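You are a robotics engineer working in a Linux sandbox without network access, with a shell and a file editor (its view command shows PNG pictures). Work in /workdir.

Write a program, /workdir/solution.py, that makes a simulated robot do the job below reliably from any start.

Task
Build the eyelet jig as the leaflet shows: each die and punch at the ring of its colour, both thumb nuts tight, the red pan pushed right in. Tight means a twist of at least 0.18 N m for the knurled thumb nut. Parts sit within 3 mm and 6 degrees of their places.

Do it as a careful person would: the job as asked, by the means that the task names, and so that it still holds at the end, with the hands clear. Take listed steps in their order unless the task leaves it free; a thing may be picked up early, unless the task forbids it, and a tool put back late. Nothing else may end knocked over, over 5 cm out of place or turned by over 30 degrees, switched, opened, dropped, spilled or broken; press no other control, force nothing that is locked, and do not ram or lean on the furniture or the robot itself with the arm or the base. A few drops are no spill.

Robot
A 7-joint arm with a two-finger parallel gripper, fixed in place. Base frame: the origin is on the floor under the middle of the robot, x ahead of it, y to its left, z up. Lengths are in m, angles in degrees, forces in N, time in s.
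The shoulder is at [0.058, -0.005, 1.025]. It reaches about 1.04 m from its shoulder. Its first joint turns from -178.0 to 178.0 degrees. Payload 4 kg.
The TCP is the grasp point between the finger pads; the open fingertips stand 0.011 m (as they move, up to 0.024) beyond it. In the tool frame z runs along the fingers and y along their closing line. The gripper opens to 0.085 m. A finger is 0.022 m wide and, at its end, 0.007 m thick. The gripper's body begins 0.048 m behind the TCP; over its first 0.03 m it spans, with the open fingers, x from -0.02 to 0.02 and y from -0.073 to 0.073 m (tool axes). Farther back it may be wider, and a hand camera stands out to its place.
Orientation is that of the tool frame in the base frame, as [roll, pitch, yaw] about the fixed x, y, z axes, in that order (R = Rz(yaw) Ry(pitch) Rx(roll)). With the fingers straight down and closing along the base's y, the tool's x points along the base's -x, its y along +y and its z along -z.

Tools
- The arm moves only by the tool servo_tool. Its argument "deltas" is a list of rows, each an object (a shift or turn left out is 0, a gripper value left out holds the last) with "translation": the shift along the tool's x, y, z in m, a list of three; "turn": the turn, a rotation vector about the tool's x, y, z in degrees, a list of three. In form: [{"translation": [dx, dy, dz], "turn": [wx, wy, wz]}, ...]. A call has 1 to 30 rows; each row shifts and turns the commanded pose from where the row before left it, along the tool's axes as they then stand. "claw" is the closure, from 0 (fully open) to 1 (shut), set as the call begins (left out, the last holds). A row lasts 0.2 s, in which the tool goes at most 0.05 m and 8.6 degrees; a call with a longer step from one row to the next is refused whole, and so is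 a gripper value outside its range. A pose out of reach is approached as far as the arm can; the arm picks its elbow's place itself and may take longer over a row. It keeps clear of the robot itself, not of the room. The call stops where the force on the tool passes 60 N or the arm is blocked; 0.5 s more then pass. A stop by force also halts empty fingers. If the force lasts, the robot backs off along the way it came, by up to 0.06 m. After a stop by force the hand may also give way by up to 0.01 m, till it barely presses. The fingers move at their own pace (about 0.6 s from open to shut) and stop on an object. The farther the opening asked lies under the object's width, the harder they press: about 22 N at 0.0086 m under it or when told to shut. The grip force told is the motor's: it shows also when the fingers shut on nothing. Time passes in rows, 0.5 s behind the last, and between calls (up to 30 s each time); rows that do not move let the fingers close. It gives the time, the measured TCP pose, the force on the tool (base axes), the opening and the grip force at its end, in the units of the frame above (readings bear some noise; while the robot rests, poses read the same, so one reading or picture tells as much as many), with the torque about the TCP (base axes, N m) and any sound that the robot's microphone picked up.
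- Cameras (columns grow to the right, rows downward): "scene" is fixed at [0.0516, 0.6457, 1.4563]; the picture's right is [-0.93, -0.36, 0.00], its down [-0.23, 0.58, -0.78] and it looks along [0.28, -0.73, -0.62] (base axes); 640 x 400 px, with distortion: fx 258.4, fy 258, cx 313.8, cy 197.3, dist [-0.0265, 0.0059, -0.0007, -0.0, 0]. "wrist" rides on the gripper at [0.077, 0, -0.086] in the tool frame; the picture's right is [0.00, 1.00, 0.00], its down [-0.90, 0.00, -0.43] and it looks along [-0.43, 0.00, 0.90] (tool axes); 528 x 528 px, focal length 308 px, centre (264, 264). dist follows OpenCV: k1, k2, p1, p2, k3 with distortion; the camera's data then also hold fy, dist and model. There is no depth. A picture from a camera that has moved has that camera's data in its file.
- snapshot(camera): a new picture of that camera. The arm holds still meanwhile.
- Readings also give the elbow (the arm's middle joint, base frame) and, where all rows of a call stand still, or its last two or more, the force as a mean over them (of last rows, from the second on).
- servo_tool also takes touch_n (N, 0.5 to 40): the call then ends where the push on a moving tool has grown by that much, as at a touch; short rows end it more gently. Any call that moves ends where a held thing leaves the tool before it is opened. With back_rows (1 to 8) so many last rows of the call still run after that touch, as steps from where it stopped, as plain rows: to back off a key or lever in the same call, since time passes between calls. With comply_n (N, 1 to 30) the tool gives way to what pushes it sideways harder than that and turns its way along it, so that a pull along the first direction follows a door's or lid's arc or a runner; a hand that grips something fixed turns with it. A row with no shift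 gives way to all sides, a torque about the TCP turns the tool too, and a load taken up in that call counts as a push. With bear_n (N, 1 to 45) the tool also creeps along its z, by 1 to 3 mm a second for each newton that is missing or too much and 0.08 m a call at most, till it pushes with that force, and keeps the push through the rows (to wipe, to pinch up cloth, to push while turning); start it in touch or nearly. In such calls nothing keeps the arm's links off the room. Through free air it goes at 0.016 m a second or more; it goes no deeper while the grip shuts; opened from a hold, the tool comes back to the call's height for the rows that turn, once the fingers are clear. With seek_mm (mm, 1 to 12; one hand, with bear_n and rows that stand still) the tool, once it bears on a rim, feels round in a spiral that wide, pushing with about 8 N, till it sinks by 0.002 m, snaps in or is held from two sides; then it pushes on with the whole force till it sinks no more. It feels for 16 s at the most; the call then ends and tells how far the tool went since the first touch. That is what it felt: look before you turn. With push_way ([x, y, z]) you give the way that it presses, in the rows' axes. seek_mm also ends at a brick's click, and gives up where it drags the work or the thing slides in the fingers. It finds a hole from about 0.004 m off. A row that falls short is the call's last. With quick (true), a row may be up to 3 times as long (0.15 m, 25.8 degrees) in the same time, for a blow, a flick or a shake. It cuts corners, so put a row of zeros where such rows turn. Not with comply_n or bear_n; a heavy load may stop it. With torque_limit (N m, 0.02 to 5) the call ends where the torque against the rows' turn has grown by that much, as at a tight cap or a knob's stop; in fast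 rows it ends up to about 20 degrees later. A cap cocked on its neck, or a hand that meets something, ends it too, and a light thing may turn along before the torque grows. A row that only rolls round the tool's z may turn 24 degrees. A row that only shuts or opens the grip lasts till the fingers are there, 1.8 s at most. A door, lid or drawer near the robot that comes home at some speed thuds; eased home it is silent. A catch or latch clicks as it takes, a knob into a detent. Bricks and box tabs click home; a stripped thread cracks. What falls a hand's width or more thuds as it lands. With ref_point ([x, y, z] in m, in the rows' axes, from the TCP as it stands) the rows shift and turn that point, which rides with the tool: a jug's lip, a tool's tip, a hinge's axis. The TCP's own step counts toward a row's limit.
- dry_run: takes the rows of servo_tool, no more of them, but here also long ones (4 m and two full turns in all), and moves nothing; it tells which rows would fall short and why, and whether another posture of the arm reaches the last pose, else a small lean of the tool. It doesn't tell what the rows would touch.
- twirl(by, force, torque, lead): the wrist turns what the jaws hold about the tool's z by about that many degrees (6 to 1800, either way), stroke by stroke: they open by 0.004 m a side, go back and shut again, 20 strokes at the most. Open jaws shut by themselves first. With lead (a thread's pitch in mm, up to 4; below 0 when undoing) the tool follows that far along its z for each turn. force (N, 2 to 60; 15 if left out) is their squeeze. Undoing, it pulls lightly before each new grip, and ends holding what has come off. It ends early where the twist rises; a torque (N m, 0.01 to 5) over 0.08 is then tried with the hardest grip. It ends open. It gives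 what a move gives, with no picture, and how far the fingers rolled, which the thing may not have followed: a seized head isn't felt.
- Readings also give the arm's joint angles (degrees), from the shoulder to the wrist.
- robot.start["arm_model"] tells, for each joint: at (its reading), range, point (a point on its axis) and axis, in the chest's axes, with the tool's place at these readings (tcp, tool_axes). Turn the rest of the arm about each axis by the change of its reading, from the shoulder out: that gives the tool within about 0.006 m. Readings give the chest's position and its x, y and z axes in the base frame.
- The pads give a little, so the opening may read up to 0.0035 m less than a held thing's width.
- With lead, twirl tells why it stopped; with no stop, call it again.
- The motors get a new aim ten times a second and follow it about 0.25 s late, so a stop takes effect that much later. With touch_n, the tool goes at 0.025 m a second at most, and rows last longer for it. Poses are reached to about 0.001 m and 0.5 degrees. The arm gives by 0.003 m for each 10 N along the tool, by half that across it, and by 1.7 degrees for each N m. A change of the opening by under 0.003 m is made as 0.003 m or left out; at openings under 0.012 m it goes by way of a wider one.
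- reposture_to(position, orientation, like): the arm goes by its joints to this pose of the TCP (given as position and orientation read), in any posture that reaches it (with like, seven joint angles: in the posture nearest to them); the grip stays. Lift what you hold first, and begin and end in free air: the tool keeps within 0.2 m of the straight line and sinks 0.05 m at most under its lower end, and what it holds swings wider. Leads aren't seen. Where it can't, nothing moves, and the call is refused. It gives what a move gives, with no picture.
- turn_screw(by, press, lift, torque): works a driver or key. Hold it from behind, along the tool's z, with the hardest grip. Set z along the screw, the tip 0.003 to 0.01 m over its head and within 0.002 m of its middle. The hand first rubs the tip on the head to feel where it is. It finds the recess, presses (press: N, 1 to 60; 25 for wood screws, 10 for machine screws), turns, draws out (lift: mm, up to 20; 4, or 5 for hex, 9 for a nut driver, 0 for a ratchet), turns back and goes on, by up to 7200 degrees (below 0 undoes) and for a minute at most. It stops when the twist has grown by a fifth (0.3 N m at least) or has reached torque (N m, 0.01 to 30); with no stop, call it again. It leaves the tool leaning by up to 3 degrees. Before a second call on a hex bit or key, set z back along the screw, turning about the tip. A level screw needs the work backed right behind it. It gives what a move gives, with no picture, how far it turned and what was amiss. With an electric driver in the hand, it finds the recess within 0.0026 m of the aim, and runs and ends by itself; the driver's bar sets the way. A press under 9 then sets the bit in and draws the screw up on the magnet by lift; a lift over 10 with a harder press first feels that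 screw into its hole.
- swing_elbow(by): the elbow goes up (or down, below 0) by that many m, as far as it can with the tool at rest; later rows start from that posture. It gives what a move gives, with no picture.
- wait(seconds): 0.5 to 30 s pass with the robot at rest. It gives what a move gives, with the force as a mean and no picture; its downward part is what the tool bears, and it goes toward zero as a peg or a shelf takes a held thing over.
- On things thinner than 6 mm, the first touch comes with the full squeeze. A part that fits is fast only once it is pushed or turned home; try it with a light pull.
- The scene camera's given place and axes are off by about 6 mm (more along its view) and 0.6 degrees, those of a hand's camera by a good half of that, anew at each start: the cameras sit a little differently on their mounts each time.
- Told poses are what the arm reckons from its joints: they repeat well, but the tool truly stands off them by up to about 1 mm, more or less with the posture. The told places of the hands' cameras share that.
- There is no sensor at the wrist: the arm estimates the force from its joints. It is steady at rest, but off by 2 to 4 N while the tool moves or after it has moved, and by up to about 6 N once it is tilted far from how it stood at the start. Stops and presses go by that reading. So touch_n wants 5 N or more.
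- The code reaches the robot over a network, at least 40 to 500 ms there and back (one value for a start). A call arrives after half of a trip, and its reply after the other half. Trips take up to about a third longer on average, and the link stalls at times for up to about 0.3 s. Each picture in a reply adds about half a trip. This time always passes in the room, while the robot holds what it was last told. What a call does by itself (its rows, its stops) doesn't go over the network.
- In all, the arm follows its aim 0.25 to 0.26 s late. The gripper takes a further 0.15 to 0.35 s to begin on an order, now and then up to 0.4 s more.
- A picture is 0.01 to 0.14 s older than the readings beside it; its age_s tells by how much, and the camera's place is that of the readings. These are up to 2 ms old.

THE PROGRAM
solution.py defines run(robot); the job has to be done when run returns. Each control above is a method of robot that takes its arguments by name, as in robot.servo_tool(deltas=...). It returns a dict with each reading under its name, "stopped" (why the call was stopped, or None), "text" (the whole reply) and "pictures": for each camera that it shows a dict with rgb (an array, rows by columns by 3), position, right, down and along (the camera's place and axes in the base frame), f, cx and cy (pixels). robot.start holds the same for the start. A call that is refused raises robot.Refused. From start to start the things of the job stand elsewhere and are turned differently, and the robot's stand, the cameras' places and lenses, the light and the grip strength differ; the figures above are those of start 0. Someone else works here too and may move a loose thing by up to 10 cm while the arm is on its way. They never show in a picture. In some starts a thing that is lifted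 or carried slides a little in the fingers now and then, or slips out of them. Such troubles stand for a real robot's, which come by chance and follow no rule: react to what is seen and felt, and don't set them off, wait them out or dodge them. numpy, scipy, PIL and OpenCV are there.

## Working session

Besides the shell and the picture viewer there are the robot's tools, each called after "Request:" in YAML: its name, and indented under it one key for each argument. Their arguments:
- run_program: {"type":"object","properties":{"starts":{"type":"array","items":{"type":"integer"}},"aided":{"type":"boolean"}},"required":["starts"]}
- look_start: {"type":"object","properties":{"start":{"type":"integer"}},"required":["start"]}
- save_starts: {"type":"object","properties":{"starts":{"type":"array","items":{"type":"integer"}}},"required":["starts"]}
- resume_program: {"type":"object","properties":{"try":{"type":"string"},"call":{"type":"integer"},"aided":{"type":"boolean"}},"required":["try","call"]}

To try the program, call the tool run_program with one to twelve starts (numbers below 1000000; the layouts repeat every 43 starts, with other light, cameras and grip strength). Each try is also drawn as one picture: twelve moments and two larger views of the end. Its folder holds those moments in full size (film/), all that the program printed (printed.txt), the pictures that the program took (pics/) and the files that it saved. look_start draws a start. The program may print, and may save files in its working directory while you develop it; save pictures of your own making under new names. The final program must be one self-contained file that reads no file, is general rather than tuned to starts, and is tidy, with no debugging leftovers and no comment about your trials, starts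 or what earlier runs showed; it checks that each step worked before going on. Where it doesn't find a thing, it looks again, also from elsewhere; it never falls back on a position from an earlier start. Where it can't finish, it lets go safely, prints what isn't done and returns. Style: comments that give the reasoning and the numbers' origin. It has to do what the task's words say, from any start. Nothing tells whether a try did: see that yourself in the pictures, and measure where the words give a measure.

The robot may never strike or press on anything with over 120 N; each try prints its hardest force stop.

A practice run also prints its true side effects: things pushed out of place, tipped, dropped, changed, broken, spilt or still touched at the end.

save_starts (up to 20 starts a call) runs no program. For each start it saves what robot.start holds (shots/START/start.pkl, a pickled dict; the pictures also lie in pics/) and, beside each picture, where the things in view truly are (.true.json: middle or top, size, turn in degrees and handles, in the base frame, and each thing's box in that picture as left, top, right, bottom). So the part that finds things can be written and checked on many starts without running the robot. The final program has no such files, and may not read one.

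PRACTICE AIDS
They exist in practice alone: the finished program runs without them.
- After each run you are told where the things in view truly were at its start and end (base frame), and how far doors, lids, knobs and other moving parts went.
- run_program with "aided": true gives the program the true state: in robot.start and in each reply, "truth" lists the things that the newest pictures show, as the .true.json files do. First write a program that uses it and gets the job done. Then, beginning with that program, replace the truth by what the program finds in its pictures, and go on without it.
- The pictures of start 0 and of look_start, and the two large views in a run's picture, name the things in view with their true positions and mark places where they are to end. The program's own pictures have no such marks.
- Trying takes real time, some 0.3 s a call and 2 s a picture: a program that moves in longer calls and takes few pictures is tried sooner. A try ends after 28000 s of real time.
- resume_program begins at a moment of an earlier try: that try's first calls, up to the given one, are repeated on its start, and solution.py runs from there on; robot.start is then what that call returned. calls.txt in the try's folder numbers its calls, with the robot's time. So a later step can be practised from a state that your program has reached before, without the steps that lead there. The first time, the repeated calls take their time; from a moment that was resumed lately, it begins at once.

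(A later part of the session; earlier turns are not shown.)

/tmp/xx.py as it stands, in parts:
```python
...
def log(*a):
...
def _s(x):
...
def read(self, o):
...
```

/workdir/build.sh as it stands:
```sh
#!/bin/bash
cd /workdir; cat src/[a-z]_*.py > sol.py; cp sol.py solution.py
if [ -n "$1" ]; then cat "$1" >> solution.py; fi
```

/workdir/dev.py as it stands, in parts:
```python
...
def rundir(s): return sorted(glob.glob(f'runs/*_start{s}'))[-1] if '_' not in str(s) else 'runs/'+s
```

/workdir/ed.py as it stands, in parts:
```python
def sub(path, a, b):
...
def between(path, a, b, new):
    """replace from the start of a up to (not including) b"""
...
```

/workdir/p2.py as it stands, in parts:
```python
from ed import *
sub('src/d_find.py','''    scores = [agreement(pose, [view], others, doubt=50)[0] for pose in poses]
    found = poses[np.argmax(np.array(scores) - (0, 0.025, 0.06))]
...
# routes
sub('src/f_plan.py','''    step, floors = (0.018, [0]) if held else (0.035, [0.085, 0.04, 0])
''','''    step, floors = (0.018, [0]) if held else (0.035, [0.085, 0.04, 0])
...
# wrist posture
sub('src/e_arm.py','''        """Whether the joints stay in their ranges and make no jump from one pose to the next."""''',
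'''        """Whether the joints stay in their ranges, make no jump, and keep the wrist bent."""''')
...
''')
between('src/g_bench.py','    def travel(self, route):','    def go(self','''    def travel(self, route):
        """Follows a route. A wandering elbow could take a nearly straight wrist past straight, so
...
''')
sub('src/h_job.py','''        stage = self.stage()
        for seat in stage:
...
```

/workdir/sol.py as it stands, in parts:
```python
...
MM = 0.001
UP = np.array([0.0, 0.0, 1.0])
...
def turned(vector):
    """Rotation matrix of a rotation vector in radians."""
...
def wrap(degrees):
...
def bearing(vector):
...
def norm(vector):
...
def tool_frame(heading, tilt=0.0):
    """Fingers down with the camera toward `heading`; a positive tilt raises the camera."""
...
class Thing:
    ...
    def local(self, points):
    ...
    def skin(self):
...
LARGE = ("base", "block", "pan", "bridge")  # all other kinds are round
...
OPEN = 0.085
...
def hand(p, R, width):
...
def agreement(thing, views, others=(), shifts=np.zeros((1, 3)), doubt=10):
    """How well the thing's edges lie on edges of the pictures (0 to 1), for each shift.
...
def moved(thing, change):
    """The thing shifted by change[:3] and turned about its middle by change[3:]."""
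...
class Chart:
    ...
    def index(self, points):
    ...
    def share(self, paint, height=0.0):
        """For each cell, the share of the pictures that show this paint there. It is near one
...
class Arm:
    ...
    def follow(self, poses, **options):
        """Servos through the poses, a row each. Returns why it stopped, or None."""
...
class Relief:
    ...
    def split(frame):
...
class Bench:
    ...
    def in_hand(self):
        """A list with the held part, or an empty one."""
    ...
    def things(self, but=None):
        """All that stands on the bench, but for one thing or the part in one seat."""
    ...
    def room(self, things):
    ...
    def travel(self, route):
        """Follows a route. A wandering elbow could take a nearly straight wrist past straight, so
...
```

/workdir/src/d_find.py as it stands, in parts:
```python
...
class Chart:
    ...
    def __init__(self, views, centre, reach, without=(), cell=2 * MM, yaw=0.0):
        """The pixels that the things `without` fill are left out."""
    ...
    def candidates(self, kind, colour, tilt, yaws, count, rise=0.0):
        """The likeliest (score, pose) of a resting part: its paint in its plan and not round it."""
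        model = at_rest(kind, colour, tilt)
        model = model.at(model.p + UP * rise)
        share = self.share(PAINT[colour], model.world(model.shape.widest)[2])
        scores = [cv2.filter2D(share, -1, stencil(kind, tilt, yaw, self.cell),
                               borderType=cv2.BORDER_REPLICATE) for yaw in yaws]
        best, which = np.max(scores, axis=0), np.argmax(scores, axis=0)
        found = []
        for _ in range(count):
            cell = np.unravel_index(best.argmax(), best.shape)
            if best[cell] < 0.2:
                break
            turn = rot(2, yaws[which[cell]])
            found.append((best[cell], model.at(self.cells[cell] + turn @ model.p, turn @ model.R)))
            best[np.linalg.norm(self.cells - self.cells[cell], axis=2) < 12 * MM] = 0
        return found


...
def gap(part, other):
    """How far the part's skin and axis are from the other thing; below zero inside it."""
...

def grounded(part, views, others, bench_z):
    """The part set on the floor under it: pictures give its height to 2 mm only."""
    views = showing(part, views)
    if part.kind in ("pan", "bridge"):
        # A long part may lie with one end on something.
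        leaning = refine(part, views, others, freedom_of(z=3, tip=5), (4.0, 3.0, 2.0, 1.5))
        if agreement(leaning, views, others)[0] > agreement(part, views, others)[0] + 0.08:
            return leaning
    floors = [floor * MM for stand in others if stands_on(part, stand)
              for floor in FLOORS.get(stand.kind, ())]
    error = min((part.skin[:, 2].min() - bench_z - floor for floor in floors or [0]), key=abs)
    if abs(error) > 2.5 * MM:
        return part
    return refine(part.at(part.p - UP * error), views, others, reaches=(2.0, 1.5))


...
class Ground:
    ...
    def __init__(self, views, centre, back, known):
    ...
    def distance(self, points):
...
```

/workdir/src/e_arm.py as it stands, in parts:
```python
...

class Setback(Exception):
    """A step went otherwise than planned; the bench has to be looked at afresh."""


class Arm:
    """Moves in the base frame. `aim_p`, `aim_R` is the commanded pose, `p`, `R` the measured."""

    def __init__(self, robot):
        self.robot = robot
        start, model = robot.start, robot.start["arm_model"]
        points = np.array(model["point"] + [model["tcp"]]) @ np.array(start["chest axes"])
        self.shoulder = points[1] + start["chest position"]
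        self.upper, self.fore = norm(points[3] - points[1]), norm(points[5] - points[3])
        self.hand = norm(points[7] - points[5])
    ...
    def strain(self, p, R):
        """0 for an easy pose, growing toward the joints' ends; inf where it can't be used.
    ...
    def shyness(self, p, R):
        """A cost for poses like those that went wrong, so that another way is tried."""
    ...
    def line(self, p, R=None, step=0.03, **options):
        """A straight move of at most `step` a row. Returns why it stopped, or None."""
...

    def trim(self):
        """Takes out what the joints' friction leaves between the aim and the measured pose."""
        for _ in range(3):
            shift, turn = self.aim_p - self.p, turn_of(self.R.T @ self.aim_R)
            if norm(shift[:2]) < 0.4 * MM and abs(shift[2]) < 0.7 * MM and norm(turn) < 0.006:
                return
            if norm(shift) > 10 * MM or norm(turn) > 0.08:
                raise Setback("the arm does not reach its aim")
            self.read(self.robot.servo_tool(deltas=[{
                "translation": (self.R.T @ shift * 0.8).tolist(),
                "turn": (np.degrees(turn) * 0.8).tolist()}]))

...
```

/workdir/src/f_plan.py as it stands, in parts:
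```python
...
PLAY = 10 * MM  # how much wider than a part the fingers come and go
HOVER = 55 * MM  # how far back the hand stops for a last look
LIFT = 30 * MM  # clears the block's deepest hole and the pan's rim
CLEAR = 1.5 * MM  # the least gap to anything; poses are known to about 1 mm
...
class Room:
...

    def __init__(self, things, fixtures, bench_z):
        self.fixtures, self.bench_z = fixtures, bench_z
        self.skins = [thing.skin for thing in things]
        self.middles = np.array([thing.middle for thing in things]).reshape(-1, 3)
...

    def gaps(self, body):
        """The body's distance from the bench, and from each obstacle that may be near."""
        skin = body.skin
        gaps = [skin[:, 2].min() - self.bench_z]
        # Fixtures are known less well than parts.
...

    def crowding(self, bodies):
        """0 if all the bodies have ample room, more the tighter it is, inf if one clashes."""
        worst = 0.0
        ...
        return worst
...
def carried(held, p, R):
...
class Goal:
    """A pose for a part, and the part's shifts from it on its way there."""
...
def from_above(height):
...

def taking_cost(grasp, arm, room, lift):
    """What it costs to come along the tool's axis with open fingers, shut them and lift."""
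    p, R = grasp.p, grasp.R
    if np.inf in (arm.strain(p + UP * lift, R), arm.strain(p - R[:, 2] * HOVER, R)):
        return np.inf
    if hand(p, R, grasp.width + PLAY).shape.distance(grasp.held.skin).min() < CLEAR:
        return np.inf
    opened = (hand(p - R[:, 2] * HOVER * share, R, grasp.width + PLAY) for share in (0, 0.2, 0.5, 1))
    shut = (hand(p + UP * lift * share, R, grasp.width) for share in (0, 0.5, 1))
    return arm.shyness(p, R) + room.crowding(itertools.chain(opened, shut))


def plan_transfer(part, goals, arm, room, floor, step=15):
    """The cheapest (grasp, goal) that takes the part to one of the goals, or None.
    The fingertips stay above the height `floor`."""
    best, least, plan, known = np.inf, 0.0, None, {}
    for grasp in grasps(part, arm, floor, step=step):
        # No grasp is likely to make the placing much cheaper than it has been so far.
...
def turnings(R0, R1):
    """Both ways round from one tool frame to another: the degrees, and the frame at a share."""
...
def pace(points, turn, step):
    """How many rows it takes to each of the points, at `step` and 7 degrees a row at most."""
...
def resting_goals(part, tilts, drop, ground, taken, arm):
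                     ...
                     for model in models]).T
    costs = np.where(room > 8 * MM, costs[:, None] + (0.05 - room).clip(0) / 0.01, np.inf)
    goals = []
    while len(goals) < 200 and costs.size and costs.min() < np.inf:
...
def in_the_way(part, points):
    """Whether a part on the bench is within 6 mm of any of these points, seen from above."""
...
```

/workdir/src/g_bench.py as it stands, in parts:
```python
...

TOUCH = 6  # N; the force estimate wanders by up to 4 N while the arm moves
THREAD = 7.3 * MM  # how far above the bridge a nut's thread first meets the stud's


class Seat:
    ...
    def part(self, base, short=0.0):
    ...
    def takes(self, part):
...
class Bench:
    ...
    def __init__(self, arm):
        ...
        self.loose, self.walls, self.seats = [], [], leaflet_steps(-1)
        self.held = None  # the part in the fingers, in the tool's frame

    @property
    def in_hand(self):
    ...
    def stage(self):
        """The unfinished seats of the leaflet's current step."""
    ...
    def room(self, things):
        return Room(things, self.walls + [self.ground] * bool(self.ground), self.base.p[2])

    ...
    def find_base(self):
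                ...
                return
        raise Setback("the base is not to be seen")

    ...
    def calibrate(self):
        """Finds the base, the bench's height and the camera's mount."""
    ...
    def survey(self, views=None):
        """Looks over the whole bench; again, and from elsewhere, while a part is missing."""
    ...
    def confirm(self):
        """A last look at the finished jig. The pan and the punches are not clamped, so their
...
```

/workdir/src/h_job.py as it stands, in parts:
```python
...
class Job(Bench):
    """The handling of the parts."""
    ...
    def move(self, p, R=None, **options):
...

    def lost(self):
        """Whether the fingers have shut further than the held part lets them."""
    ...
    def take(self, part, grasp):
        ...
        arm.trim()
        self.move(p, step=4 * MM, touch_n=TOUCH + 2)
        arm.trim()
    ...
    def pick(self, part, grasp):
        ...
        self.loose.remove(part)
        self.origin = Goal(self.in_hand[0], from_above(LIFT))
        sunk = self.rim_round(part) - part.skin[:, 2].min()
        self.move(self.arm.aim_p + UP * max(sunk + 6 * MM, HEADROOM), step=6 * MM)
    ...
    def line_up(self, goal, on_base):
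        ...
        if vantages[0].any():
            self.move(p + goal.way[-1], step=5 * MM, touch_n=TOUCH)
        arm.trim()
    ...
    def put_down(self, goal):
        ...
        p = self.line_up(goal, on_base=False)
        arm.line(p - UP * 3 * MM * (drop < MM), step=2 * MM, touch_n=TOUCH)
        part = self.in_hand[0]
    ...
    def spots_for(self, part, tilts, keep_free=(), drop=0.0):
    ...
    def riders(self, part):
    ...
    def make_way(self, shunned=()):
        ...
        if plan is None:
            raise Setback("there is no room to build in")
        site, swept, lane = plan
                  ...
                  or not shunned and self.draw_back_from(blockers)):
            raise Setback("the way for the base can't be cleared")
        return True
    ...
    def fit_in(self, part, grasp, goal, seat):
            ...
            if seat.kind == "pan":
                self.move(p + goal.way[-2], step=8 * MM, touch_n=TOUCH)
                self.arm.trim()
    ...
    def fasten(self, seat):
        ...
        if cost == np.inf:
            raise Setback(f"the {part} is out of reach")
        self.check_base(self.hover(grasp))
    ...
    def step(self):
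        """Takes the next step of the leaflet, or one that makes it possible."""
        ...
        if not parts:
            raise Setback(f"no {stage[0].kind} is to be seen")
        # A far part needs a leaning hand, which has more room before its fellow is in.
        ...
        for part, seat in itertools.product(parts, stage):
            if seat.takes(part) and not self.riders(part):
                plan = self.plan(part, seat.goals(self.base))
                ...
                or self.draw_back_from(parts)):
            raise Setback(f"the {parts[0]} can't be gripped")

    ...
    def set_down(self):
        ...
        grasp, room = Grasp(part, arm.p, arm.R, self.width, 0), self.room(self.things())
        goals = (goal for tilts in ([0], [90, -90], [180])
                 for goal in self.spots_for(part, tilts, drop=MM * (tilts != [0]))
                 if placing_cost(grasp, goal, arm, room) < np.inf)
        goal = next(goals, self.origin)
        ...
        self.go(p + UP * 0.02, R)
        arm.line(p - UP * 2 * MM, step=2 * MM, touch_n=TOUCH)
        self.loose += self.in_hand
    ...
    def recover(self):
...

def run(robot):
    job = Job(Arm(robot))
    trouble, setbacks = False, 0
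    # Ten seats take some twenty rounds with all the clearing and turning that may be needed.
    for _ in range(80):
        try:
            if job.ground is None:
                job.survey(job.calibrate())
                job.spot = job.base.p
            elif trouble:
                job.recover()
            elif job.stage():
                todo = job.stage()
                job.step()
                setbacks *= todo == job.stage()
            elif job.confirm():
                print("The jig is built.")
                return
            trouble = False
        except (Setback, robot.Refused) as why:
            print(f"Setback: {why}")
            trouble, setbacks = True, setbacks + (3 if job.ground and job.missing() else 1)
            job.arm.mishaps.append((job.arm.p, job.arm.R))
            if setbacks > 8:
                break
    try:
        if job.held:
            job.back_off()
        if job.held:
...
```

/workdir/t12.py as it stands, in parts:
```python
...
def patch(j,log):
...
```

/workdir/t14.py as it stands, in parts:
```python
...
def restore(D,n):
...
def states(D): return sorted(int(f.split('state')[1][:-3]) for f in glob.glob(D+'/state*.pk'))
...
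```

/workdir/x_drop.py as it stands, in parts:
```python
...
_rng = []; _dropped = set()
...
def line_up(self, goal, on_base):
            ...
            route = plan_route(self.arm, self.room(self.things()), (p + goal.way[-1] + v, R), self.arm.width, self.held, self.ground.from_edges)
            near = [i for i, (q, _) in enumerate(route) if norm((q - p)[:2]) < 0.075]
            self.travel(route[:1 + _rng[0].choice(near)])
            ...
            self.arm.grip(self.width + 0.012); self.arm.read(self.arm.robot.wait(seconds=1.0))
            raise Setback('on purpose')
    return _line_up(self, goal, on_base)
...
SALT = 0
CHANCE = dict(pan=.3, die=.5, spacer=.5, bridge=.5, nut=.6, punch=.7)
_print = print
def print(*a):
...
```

```bash
cd /workdir; python3 - <<'E'
from ed import *
sub('d_find.py','''        if agreement(leaning, views, others)[0] > agreement(part, views, others)[0] + 0.08:
            return leaning
''','''        if (agreement(leaning, views, others)[0] > agreement(part, views, others)[0] + 0.08
                or any(gap(part, other) < -MM for other in others)):
            return leaning
''')
sub('d_find.py','''def grounded(part,''','''def askew(part):
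    """Whether a flat part leans. Pictures give the angle to 3 degrees only, too coarse to fit it in."""
    return part.kind in LARGE and abs((part.tilt + 45) % 90 - 45) > 0.5


def grounded(part,''')
sub('h_job.py','if seat.takes(part) and not self.riders(part):','if seat.takes(part) and not self.riders(part) and not askew(part):')
# impasse
sub('e_arm.py','''class Arm:
''','''class Impasse(Setback):
    """Nothing could be done with the bench as it was seen."""


class Arm:
''')
for f,a in (('h_job.py','Setback("there is no room to build in")'),('h_job.py','''Setback("the way for the base can't be cleared")'''),
            ('h_job.py','Setback(f"no {stage[0].kind} is to be seen")'),('h_job.py','''Setback(f"the {parts[0]} can't be gripped")'''),
            ('h_job.py','Setback(f"the {part} is out of reach")'),('g_bench.py','Setback("the base is not to be seen")')):
    sub(f,a,a.replace('Setback','Impasse'))
between('h_job.py','def run(robot):','''    try:
        if job.held:''','''def run(robot):
    job = Job(Arm(robot))
    trouble, setbacks, impasses = False, 0, 0
    # Ten seats take some twenty rounds with all the clearing and turning that may be needed.
    for _ in range(120):
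        try:
            if job.ground is None:
                job.survey(job.calibrate())
                job.spot = job.base.p
            elif trouble:
                job.recover()
            elif job.stage():
                todo = job.stage()
                job.step()
                if todo != job.stage():
                    setbacks = impasses = 0
            elif job.confirm():
                print("The jig is built.")
                return
            trouble = False
        except (Setback, robot.Refused) as why:
            print(f"Setback: {why}")
            trouble, setbacks, impasses = True, setbacks + 1, impasses + isinstance(why, Impasse)
            job.arm.mishaps.append((job.arm.p, job.arm.R))
            if setbacks > 15 or impasses > 3:
                break
        job.daring = min(impasses, 2) * 2 * MM
''')
sub('g_bench.py','''        self.held = None  # the part in the fingers, in the tool's frame
''','''        self.held = None  # the part in the fingers, in the tool's frame
        self.daring = 0.0  # how much of the safe gaps is given up after an impasse
''')
sub('g_bench.py','self.walls + [self.ground] * bool(self.ground), self.base.p[2])','self.walls + [self.ground] * bool(self.ground), self.base.p[2], self.daring)')
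sub('f_plan.py','''    def __init__(self, things, fixtures, bench_z):
        self.fixtures, self.bench_z = fixtures, bench_z
''','''    def __init__(self, things, fixtures, bench_z, daring=0.0):
        self.fixtures, self.bench_z, self.daring = fixtures, bench_z, daring
''')
between('f_plan.py','''        skin = body.skin
        gaps = [''','    def crowding','''        skin, near = body.skin, np.flatnonzero(body.distance(self.middles) < self.reach)
        # Fixtures are known less well than parts.
        gaps = [fixture.distance(skin).min() - 2 * MM for fixture in self.fixtures]
        gaps += [body.distance(self.skins[i]).min() for i in near]
        return np.r_[skin[:, 2].min() - self.bench_z, np.array(gaps) + self.daring]

''')
# a lying spacer may be stood on either end
sub('f_plan.py','''    found = []
    for spun, (axis''','''        if part.kind == "spacer" and abs(axis[2]) < 0.99:
            # Its ends are alike, so it may be stood on either.
            spins += [moved(spun, np.r_[0, 0, 0, spun.R[:, 0] * np.pi]) for spun in spins]
    found = []
    for spun, (axis''')
sub('f_plan.py','''    costs = np.where(room > 8 * MM, costs[:, None] + (0.05 - room).clip(0) / 0.01, np.inf)
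''','''    # To stand a lying part up, the hand leans toward its head, which is easiest toward the robot.
    outward = (spots - arm.shoulder) * (1, 1, 0) / radius[:, None]
    heads = np.array([model.R[:, 2] for model in models])
    facing = (outward @ heads.T + np.linalg.norm(heads[:, :2], axis=1)) * 2 * (part.kind not in LARGE)
    costs = np.where(room > 8 * MM, costs[:, None] + (0.05 - room).clip(0) / 0.01 + facing, np.inf)
''')
sub('h_job.py','''        goals = (goal for tilts in ([0], [90, -90], [180])
                 for goal in self.spots_for(part, tilts, drop=MM * (tilts != [0]))
''','''        # The fingertips may stand out below the part; it is then let go just above the bench.
        goals = (goal for tilts, drop in (([0], 0), ([0], 3), ([90, -90], 1), ([180], 1), ([0, 90, -90], 6))
                 for goal in self.spots_for(part, tilts, drop=drop * MM)
''')
# touches
sub('e_arm.py','''    def trim(self):''','''    def feel(self, p, step, force=TOUCH):
        """A slow straight move that ends at a touch; returns why it stopped, or None. The force
        estimate jumps when a joint turns back, so a touch counts once a second go gets no further."""
        stop = self.line(p, step=step, touch_n=force)
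        while stop and "force" in stop:
            before, stop = self.p, self.line(p, step=step, touch_n=force)
            if norm(self.p - before) < 2 * MM:
                break
        return stop

    def trim(self):''')
sub('e_arm.py','''class Setback(Exception):''','''TOUCH = 6  # N; the force estimate wanders by up to 4 N while the arm moves


class Setback(Exception):''')
sub('g_bench.py','''TOUCH = 6  # N; the force estimate wanders by up to 4 N while the arm moves
''','')
sub('h_job.py','''    def lost(self):''','''    def ease(self, p, step, force=TOUCH):
        """A move close by things, which ends at a touch."""
        stop = self.arm.feel(p, step, force)
        if stop:
            raise Setback(stop)

    def lost(self):''')
sub('h_job.py','self.move(p, step=4 * MM, touch_n=TOUCH + 2)','self.ease(p, 4 * MM, TOUCH + 2)')
sub('h_job.py','self.move(p + goal.way[-1], step=5 * MM, touch_n=TOUCH)','self.ease(p + goal.way[-1], 5 * MM)')
sub('h_job.py','self.move(p + goal.way[-2], step=8 * MM, touch_n=TOUCH)','self.ease(p + goal.way[-2], 8 * MM)')
sub('h_job.py','arm.line(p - UP * 3 * MM * (drop < MM), step=2 * MM, touch_n=TOUCH)','arm.feel(p - UP * 3 * MM * (drop < MM), 2 * MM)')
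sub('h_job.py','arm.line(p - UP * 2 * MM, step=2 * MM, touch_n=TOUCH)','arm.feel(p - UP * 2 * MM, 2 * MM)')
E
grep -h -B1 "PRINT Setback: stopped in row.*force" runs/02[2-5]_*/log.txt | cut -c1-220; grep -h -B3 "something is under" runs/02[2-5]_*/log.txt | cut -c1-220; grep -h "stopped in row" runs/025*/log.txt | sed 's/.*\[.stopped/stopped/; s/[0-9.]\+/N/g' | cut -c1-100 | sort | uniq -c
```

```text
 156.6            ! [525.5 334.8 777.6] F [2.5, -0.6, 0.0] ['stopped in row 10: the force on the tool changed by as much as was asked; the commanded po']
 156.6  PRINT Setback: stopped in row 10: the force on the tool changed by as much as was asked
--
 198.4            ! [527.8 333.1 778.2] F [0.5, 0.2, -0.3] ['stopped in row 10: the force on the tool changed by as much as was asked; the commanded po']
 198.4  PRINT Setback: stopped in row 10: the force on the tool changed by as much as was asked
--
 557.3            ! [517.5 362.  777.9] F [0.6, 0.6, 3.5] ['stopped in row 10: the force on the tool changed by as much as was asked; the commanded po']
 557.3  PRINT Setback: stopped in row 10: the force on the tool changed by as much as was asked
--
 734.1            ! [509.  314.4 778.3] F [0.1, -0.2, 1.8] ['stopped in row 10: the force on the tool changed by as much as was asked; the commanded po']
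 734.1  PRINT Setback: stopped in row 10: the force on the tool changed by as much as was asked
--
 110.8          ! [651.  -47.2 779.9] F [0.1, 1.2, 2.7] ['stopped in row 3: the force on the tool changed by as much as was asked; the commanded pos']
 110.8  PRINT Setback: stopped in row 3: the force on the tool changed by as much as was asked
 525.0        look 67
 525.0        fit_held brass die 0.71 d[-0.1 -0.1  0.1] turn[0. 0. 0.]
 533.9        ! [ 607.  -257.6  778.3] F [-1.5, -1.3, 0.3] ['stopped in row 6: the force on the tool changed by as much as was asked; the commanded pos']
 534.8  PRINT Setback: something is under the brass die
      1  N        ! [N  N N ] F [-N, N, N] ['the tool went since the first touch: [N, N, -N]', 'stopped in r
      1  N        ! [N N N] F [-N, -N, N] ['the tool went since the first touch: [N, N, N]', 'stopped in row
      1  N        ! [N N N] F [N, N, -N] ['the tool went since the first touch: [-N, -N, N]', 'stopped in ro
      4  N  PRINT Setback: stopped in row N: the held thing left the tool
     47 stopped in row N: the force on the tool changed by as much as was asked; the commanded po']
     34 stopped in row N: the force on the tool changed by as much as was asked; the commanded pos']
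      2 stopped in row N: the held thing left the tool; the commanded pose is now the measured on']
      2 stopped in row N: the held thing left the tool; the commanded pose is now the measured one']
```

```bash
cd /workdir; python3 - <<'E'
from ed import *
sub('e_arm.py','while stop and "force" in stop:','while stop and "as was asked" in stop:')
sub('f_plan.py','''    def crowding(self, bodies):''','''    def roofs(self, part):
        """The skins of the things that hang over the part."""
        top = part.skin[:, 2].max()
        return [skin for skin in self.skins if skin[:, 2].min() > top and in_the_way(part, skin)]

    def crowding(self, bodies):''')
between('f_plan.py','def taking_cost(','def plan_transfer','''def taking_cost(grasp, arm, room, lift):
    """What it costs to come along the tool's axis with open fingers, shut them and lift. A part
    under the bridge is first drawn back the way the hand came."""
    p, R, back = grasp.p, grasp.R, -grasp.R[:, 2] * HOVER
    roofs = room.roofs(carried(grasp.held, p, R)) if lift else []
    out = [back / 3, back * 2 / 3, back, back + UP * lift] if roofs else [UP * lift / 2, UP * lift]
    if np.inf in (arm.strain(p + out[-1], R), arm.strain(p + back, R)):
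        return np.inf
    if hand(p, R, grasp.width + PLAY).shape.distance(grasp.held.skin).min() < CLEAR or any(
            carried(grasp.held, p + shift, R).distance(roof).min() < 0 for roof in roofs for shift in out):
        return np.inf
    opened = (hand(p + back * share, R, grasp.width + PLAY) for share in (0, 0.2, 0.5, 1))
    shut = (hand(p + shift, R, grasp.width) for shift in [0 * UP] + out)
    return arm.shyness(p, R) + room.crowding(itertools.chain(opened, shut))


''')
sub('h_job.py','''        self.origin = Goal(self.in_hand[0], from_above(LIFT))
''','''        if self.room(self.things()).roofs(part):
            self.ease(self.arm.aim_p - self.arm.aim_R[:, 2] * HOVER, 5 * MM)
        self.origin = Goal(self.in_hand[0], from_above(LIFT))
''')
E
./build.sh; export OMP_NUM_THREADS=1; cat t12.py | head -50; ls runs/025_start148/state* runs/025_start152/state* runs/025_start138/state* | tr '\n' ' ' | sed 's/runs.025_//g'
```

```text
# offline dry run of the decision logic on the datasets
from dev import *
import sys,time,sol,re
class FR:
    def __init__(s,st): s.start=st
def fake(D):
    F=pickle.load(open(D+'/found.pk','rb')); V,th,z,T=scene(D)
    st=pickle.load(open('shots/%d/start.pkl'%(int(D.split('start')[1])%43),'rb'))
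    j=Job(Arm(FR(st))); j.base=F['things'][0]; j.loose=F['things'][1:]; j.walls=F['L']; j.back=F['back']
    j.ground=Ground(V,j.base.p,j.back,j.things()+j.walls[1:])
    j.arm.aim_p=j.arm.p=j.base.p+[-.1,0,.25]; j.arm.aim_R=j.arm.R=tool_frame(90)
    return j
def desc(j,g,p,R):
    a=j.arm; return f"h{wrap(bearing(R[:,0])-a.azimuth(p)):.0f} t{np.degrees(np.arcsin(R[2,0])):.0f} r{norm((p-a.shoulder)[:2]):.2f} s{a.strain(p,R):.1f}"
def patch(j,log):
    a=j.arm; a.astray=lambda: False
    def travel(route):
        if route: a.aim_p,a.aim_R=a.p,a.R=route[-1]
    j.travel=travel
    def pick(part,g):
        j.go(g.p-g.R[:,2]*HOVER,g.R); room=j.room(j.things(part)); j.loose.remove(part); j.held=g.held; a.width=j.width=g.width
        a.aim_p=a.p=g.p+UP*LIFT; j.g=g
        log.append(f"  {str(part):12s}{part.tilt:4.0f} {desc(j,g,g.p,g.R)} c{g.cost:.1f} gap{room.gaps(hand(g.p,g.R,g.width+PLAY))[1:].min()*1000:.0f}")
    def carry(goal):
        p,R=j.g.pose_for(goal.part); j.go(p+goal.way[-1],R); j.held=None; a.aim_p=a.p=p+UP*.055; a.width=j.g.width+PLAY
        log[-1]+=f" -> {desc(j,j.g,p,R)} gap{j.room(j.things()).gaps(hand(p,R,a.width))[1:].min()*1000:.0f}"
    def put_down(goal): carry(goal); g=goal.part; m=at_rest(g.kind,g.colour,68); Rz=rot(2,g.yaw); j.loose.append(g if abs(g.tilt-105)>1 else m.at(np.r_[g.middle[:2],j.base.p[2]]+Rz@m.p,Rz@m.R)); log[-1]+=f" ASIDE tilt{goal.part.tilt:.0f} c{goal.cost:.1f}"
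    def fit_in(part,g,goal,seat): pick(part,g); carry(goal); seat.short=0; seat.done=True
    def slide(site,g):
        j.go(g.p-g.R[:,2]*HOVER,g.R); log.append(f"  SLIDE {(site.p-j.base.p)[:2]*1000} {wrap(site.yaw-j.base.yaw):.0f} c{g.cost:.1f}"); j.base=site
        p,R=g.pose_for(site); a.aim_p=a.p=p+UP*.055; a.aim_R=a.R=R
    j.pick,j.put_down,j.fit_in,j.slide=pick,put_down,fit_in,slide
if __name__=='__main__':
  for D in dataset()[int(sys.argv[1]):int(sys.argv[2])]:
    j=fake(D); log=[]; patch(j,log); t0=time.time()
    try:
        for k in range(25):
            if not j.stage(): break
            t=time.time(); j.step(); log[-1]+=f" {time.time()-t:.0f}s"
    except Setback as e: log.append(f'  SETBACK {e}')
    print(D,int(D.split('start')[1])%43,len(j.loose),round(time.time()-t0)); print('\n'.join(l for l in log if len(sys.argv)>3 or 'ASIDE' in l or 'SL' in l or 'SETB' in l),flush=True)
start138/state120.pk start138/state138.pk start138/state170.pk start138/state198.pk start138/state223.pk start138/state253.pk start138/state293.pk start138/state316.pk start138/state345.pk start138/state359.pk start138/state387.pk start138/state40.pk start138/state416.pk start138/state445.pk start138/state485.pk start138/state520.pk start138/state71.pk start148/state125.pk start148/state153.pk start148/state188.pk start148/state228.pk start148/state261.pk start148/state285.pk start148/state314.pk start148/state330.pk start148/state359.pk start148/state374.pk start148/state400.pk start148/state41.pk start148/state426.pk start148/state451.pk start148/state479.pk start148/state489.pk start148/state498.pk start148/state509.pk start148/state519.pk start148/state529.pk start148/state539.pk start148/state550.pk start148/state559.pk start148/state69.pk start148/state99.pk start152/state118.pk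 start152/state169.pk start152/state197.pk start152/state218.pk start152/state251.pk start152/state38.pk start152/state63.pk start152/state92.pk 
```

```bash
cd /workdir; export OMP_NUM_THREADS=1; cat > t23.py <<'E'
from t14 import *
for a in sys.argv[1:]:
    s,i,dare,n=a.split('/'); D=rundir(s); j=restore(D,states(D)[int(i)]); j.daring=float(dare)*MM; log=[]; patch(j,log); t=time.time()
    try:
        for k in range(int(n)): j.step()
    except Setback as e: log.append(f'  SETBACK {e}')
    print(a,f'{time.time()-t:.0f}s'); print('\n'.join(log),flush=True)
E
(timeout 560 python3 t23.py 138/-1/0/2 138/-2/0/2 138/-3/0/3 138/-4/0/3 152/-1/2/2 > /tmp/a.txt &  timeout 560 python3 t23.py 148/-1/2/2 148/-1/4/2 > /tmp/b.txt; wait); cat /tmp/a.txt /tmp/b.txt
```

```text
138/-1/0/2 8s
  spacer        91 h19 t30 r0.61 s0.8 c6.8 gap15
  SETBACK there is no clear way
138/-2/0/2 13s
  spacer        89 h-50 t30 r0.59 s0.0 c5.2 gap7 -> h-80 t-61 r0.52 s0.0 gap8
  bridge         0 h128 t0 r0.42 s0.0 c0.0 gap28 -> h76 t0 r0.53 s0.0 gap34
138/-3/0/3 45s
  spacer        90 h3 t20 r0.64 s0.2 c9.6 gap4 -> h-79 t20 r0.60 s0.0 gap23 ASIDE tilt90 c0.9
  spacer        90 h12 t0 r0.60 s0.0 c0.0 gap17 -> h18 t0 r0.62 s0.0 gap15 ASIDE tilt90 c0.7
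  spacer        90 h19 t30 r0.61 s0.8 c6.8 gap15
  SETBACK there is no clear way
138/-4/0/3 52s
  spacer        90 h5 t20 r0.64 s0.2 c8.3 gap3 -> h-80 t20 r0.60 s0.0 gap23 ASIDE tilt90 c0.9
  spacer        90 h11 t0 r0.60 s0.0 c0.0 gap17 -> h17 t0 r0.61 s0.0 gap27 ASIDE tilt90 c0.6
  spacer        90 h18 t30 r0.60 s0.9 c7.0 gap15
  SETBACK there is no clear way
152/-1/2/2 41s
  black die     91 h-67 t50 r0.79 s0.9 c18.4 gap2 -> h-65 t50 r0.53 s0.0 gap23 ASIDE tilt90 c3.4
  brass die    180 h84 t50 r0.62 s0.0 c14.2 gap21 -> h20 t-25 r0.57 s0.0 gap15 ASIDE tilt105 c2.5
148/-1/2/2 57s
  SETBACK the nut can't be gripped
148/-1/4/2 122s
  nut          180 h153 t-38 r0.54 s0.1 c13.4 gap2 -> h54 t-38 r0.50 s0.0 gap20 ASIDE tilt180 c0.7
  nut          180 h55 t40 r0.49 s0.2 c13.9 gap10 -> h35 t-35 r0.50 s0.0 gap22 ASIDE tilt105 c0.6
```

```bash
cd /workdir; python3 - <<'E'
from ed import *
between('f_plan.py','def turnings(R0, R1):','def pace(','''def turnings(R0, R1):
    """Ways from one tool frame to another: the degrees, and the frame at a share. They go either
    way round, and then also by way of the upright hand, which keeps the wrist bent."""
    def split(frame):
        axis = np.cross(-UP, frame[:, 2])
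        lean = axis / max(norm(axis), 1e-9) * math.acos(np.clip(-frame[2, 2], -1, 1))
        return lean, bearing((turned(-lean) @ frame)[:, 0])

    def frame(swing, span, share):
        lean = lean0 * max(1 - share / span, 0) + lean1 * max(1 - (1 - share) / span, 0)
        return turned(lean) @ tool_frame(heading0 + swing * share)

    (lean0, heading0), (lean1, heading1) = split(R0), split(R1)
    short = wrap(heading1 - heading0)
    return [(abs(swing) + math.degrees(leaning), functools.partial(frame, swing, span))
            for span, leaning in ((1, norm(lean1 - lean0)), (0.5, 2 * max(norm(lean0), norm(lean1))))
            for swing in (short, short - math.copysign(360, short))]


''')
between('f_plan.py','    # To stand a lying part up, the hand','    costs = np.where(room >','''    # To stand a lying part up, the hand leans toward its head. It leans furthest sideways: toward
    # the robot the wrist gets straight, and away from it the elbow.
    outward = (spots - arm.shoulder) * (1, 1, 0) / radius[:, None]
    facing = 4 * np.abs(outward @ np.array([model.R[:, 2] for model in models]).T) * (part.kind not in LARGE)
''')
E
./build.sh; export OMP_NUM_THREADS=1; (timeout 560 python3 t23.py 138/-1/0/1 138/-3/0/2 138/-4/0/2 152/-1/2/3 > /tmp/a.txt &  (for k in 5 12 16 30; do timeout 130 python3 t12.py $k $((k+1)); done) > /tmp/b.txt; wait); cat /tmp/a.txt /tmp/b.txt
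```

```text
138/-1/0/1 13s
  spacer        91 h19 t30 r0.61 s0.8 c6.8 gap15 -> h126 t-59 r0.51 s0.0 gap9
138/-3/0/2 23s
  spacer        90 h3 t20 r0.64 s0.2 c9.6 gap4 -> h-0 t20 r0.60 s0.5 gap33 ASIDE tilt90 c0.9
  spacer        90 h91 t40 r0.61 s0.0 c7.3 gap17 -> h111 t-50 r0.52 s0.0 gap6
138/-4/0/2 19s
  spacer        90 h5 t20 r0.64 s0.2 c8.3 gap3 -> h0 t20 r0.60 s0.4 gap33 ASIDE tilt90 c1.0
  spacer        90 h91 t40 r0.61 s0.0 c7.3 gap17 -> h111 t-50 r0.52 s0.0 gap6
152/-1/2/3 45s
  black die     91 h-67 t50 r0.79 s0.9 c18.4 gap2 -> h-38 t50 r0.63 s0.0 gap29 ASIDE tilt90 c6.2
  black die     90 h-129 t0 r0.63 s0.0 c0.0 gap24 -> h-89 t0 r0.57 s0.0 gap13 ASIDE tilt90 c2.2
  brass die    180 h84 t50 r0.62 s0.0 c14.2 gap21 -> h94 t-25 r0.58 s0.0 gap23 ASIDE tilt105 c2.7
runs/012_start56 13 1 43
  spacer         0 h-119 t0 r0.48 s0.0 c0.0 gap11 -> h-121 t0 r0.44 s0.0 gap13 ASIDE tilt0 c1.6 3s
  brass die    180 h-125 t-38 r0.52 s0.0 c12.7 gap6 -> h-93 t37 r0.45 s0.0 gap43 ASIDE tilt105 c0.6 9s
runs/012_start81 38 1 63
  bridge         0 h77 t0 r0.46 s0.0 c0.0 gap26 -> h4 t0 r0.59 s0.0 gap14 ASIDE tilt0 c2.0 1s
  brass die      0 h-21 t10 r0.58 s0.0 c9.2 gap2 -> h-27 t10 r0.62 s0.0 gap72 ASIDE tilt0 c0.5 43s
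```

```bash
cd /workdir; export OMP_NUM_THREADS=1; (timeout 560 python3 t23.py 152/-1/2/6 > /tmp/a.txt 2>&1 &  (for k in 5 12 16 30; do timeout 250 python3 t12.py $k $((k+1)) 2>&1 | tail -5; done) > /tmp/b.txt; wait); cat /tmp/a.txt /tmp/b.txt
```

```text
152/-1/2/6 51s
  black die     91 h-67 t50 r0.79 s0.9 c18.4 gap2 -> h-38 t50 r0.63 s0.0 gap29 ASIDE tilt90 c6.2
  black die     90 h-129 t0 r0.63 s0.0 c0.0 gap24 -> h-89 t0 r0.57 s0.0 gap13 ASIDE tilt90 c2.2
  brass die    180 h84 t50 r0.62 s0.0 c14.2 gap21 -> h94 t-25 r0.58 s0.0 gap23 ASIDE tilt105 c2.7
  brass die     68 h-83 t-30 r0.59 s0.0 c7.3 gap9 -> h73 t38 r0.64 s0.0 gap2
  black die     90 h-88 t-30 r0.57 s0.0 c5.9 gap4 -> h-62 t60 r0.56 s0.4 gap17 ASIDE tilt0 c1.3
  black die      0 h-120 t0 r0.57 s0.0 c0.7 gap16 -> h-120 t0 r0.64 s0.0 gap3
runs/012_start56 13 1 35
  spacer         0 h-119 t0 r0.48 s0.0 c0.0 gap11 -> h-121 t0 r0.44 s0.0 gap13 ASIDE tilt0 c1.6 1s
  brass die    180 h-125 t-38 r0.52 s0.0 c12.7 gap6 -> h-93 t37 r0.45 s0.0 gap43 ASIDE tilt105 c0.6 7s
runs/012_start81 38 1 43
  bridge         0 h77 t0 r0.46 s0.0 c0.0 gap26 -> h4 t0 r0.59 s0.0 gap14 ASIDE tilt0 c2.0 2s
  brass die      0 h-21 t10 r0.58 s0.0 c9.2 gap2 -> h-27 t10 r0.62 s0.0 gap72 ASIDE tilt0 c0.5 22s
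```

```bash
cd /workdir; python3 - <<'E'
s=open('x_drop.py').read()
a=s.index("            near = ["); b=s.index("            raise Setback('on purpose')")
s=s[:a]+'''            i = _rng[0].integers(0, min(len(route), 24))
            self.travel(route[:i])
            log('DROP', _s(self.in_hand[0]), 'rel', self.base.local(self.in_hand[0].p) * 1000); builtins.print('drop', self.held)
            self.arm.follow(route[i:i + 4], claw=float(1 - (self.width + 0.008) / OPEN)); self.arm.read(self.arm.robot.wait(seconds=0.5))
'''+s[b:]
s=s.replace("CHANCE = dict(pan=.3, die=.5, spacer=.5, bridge=.5, nut=.6, punch=.7)","CHANCE = dict(pan=.3, die=.4, spacer=.35, bridge=.4, nut=.35, punch=.5)")
open('x_drop.py','w').write(s)
E
cat x_debug.py x_drop.py > /tmp/xx.py; ./build.sh /tmp/xx.py; python3 -c "import solution"; rm -f log.txt moves.txt
```

```text
(no output)
```

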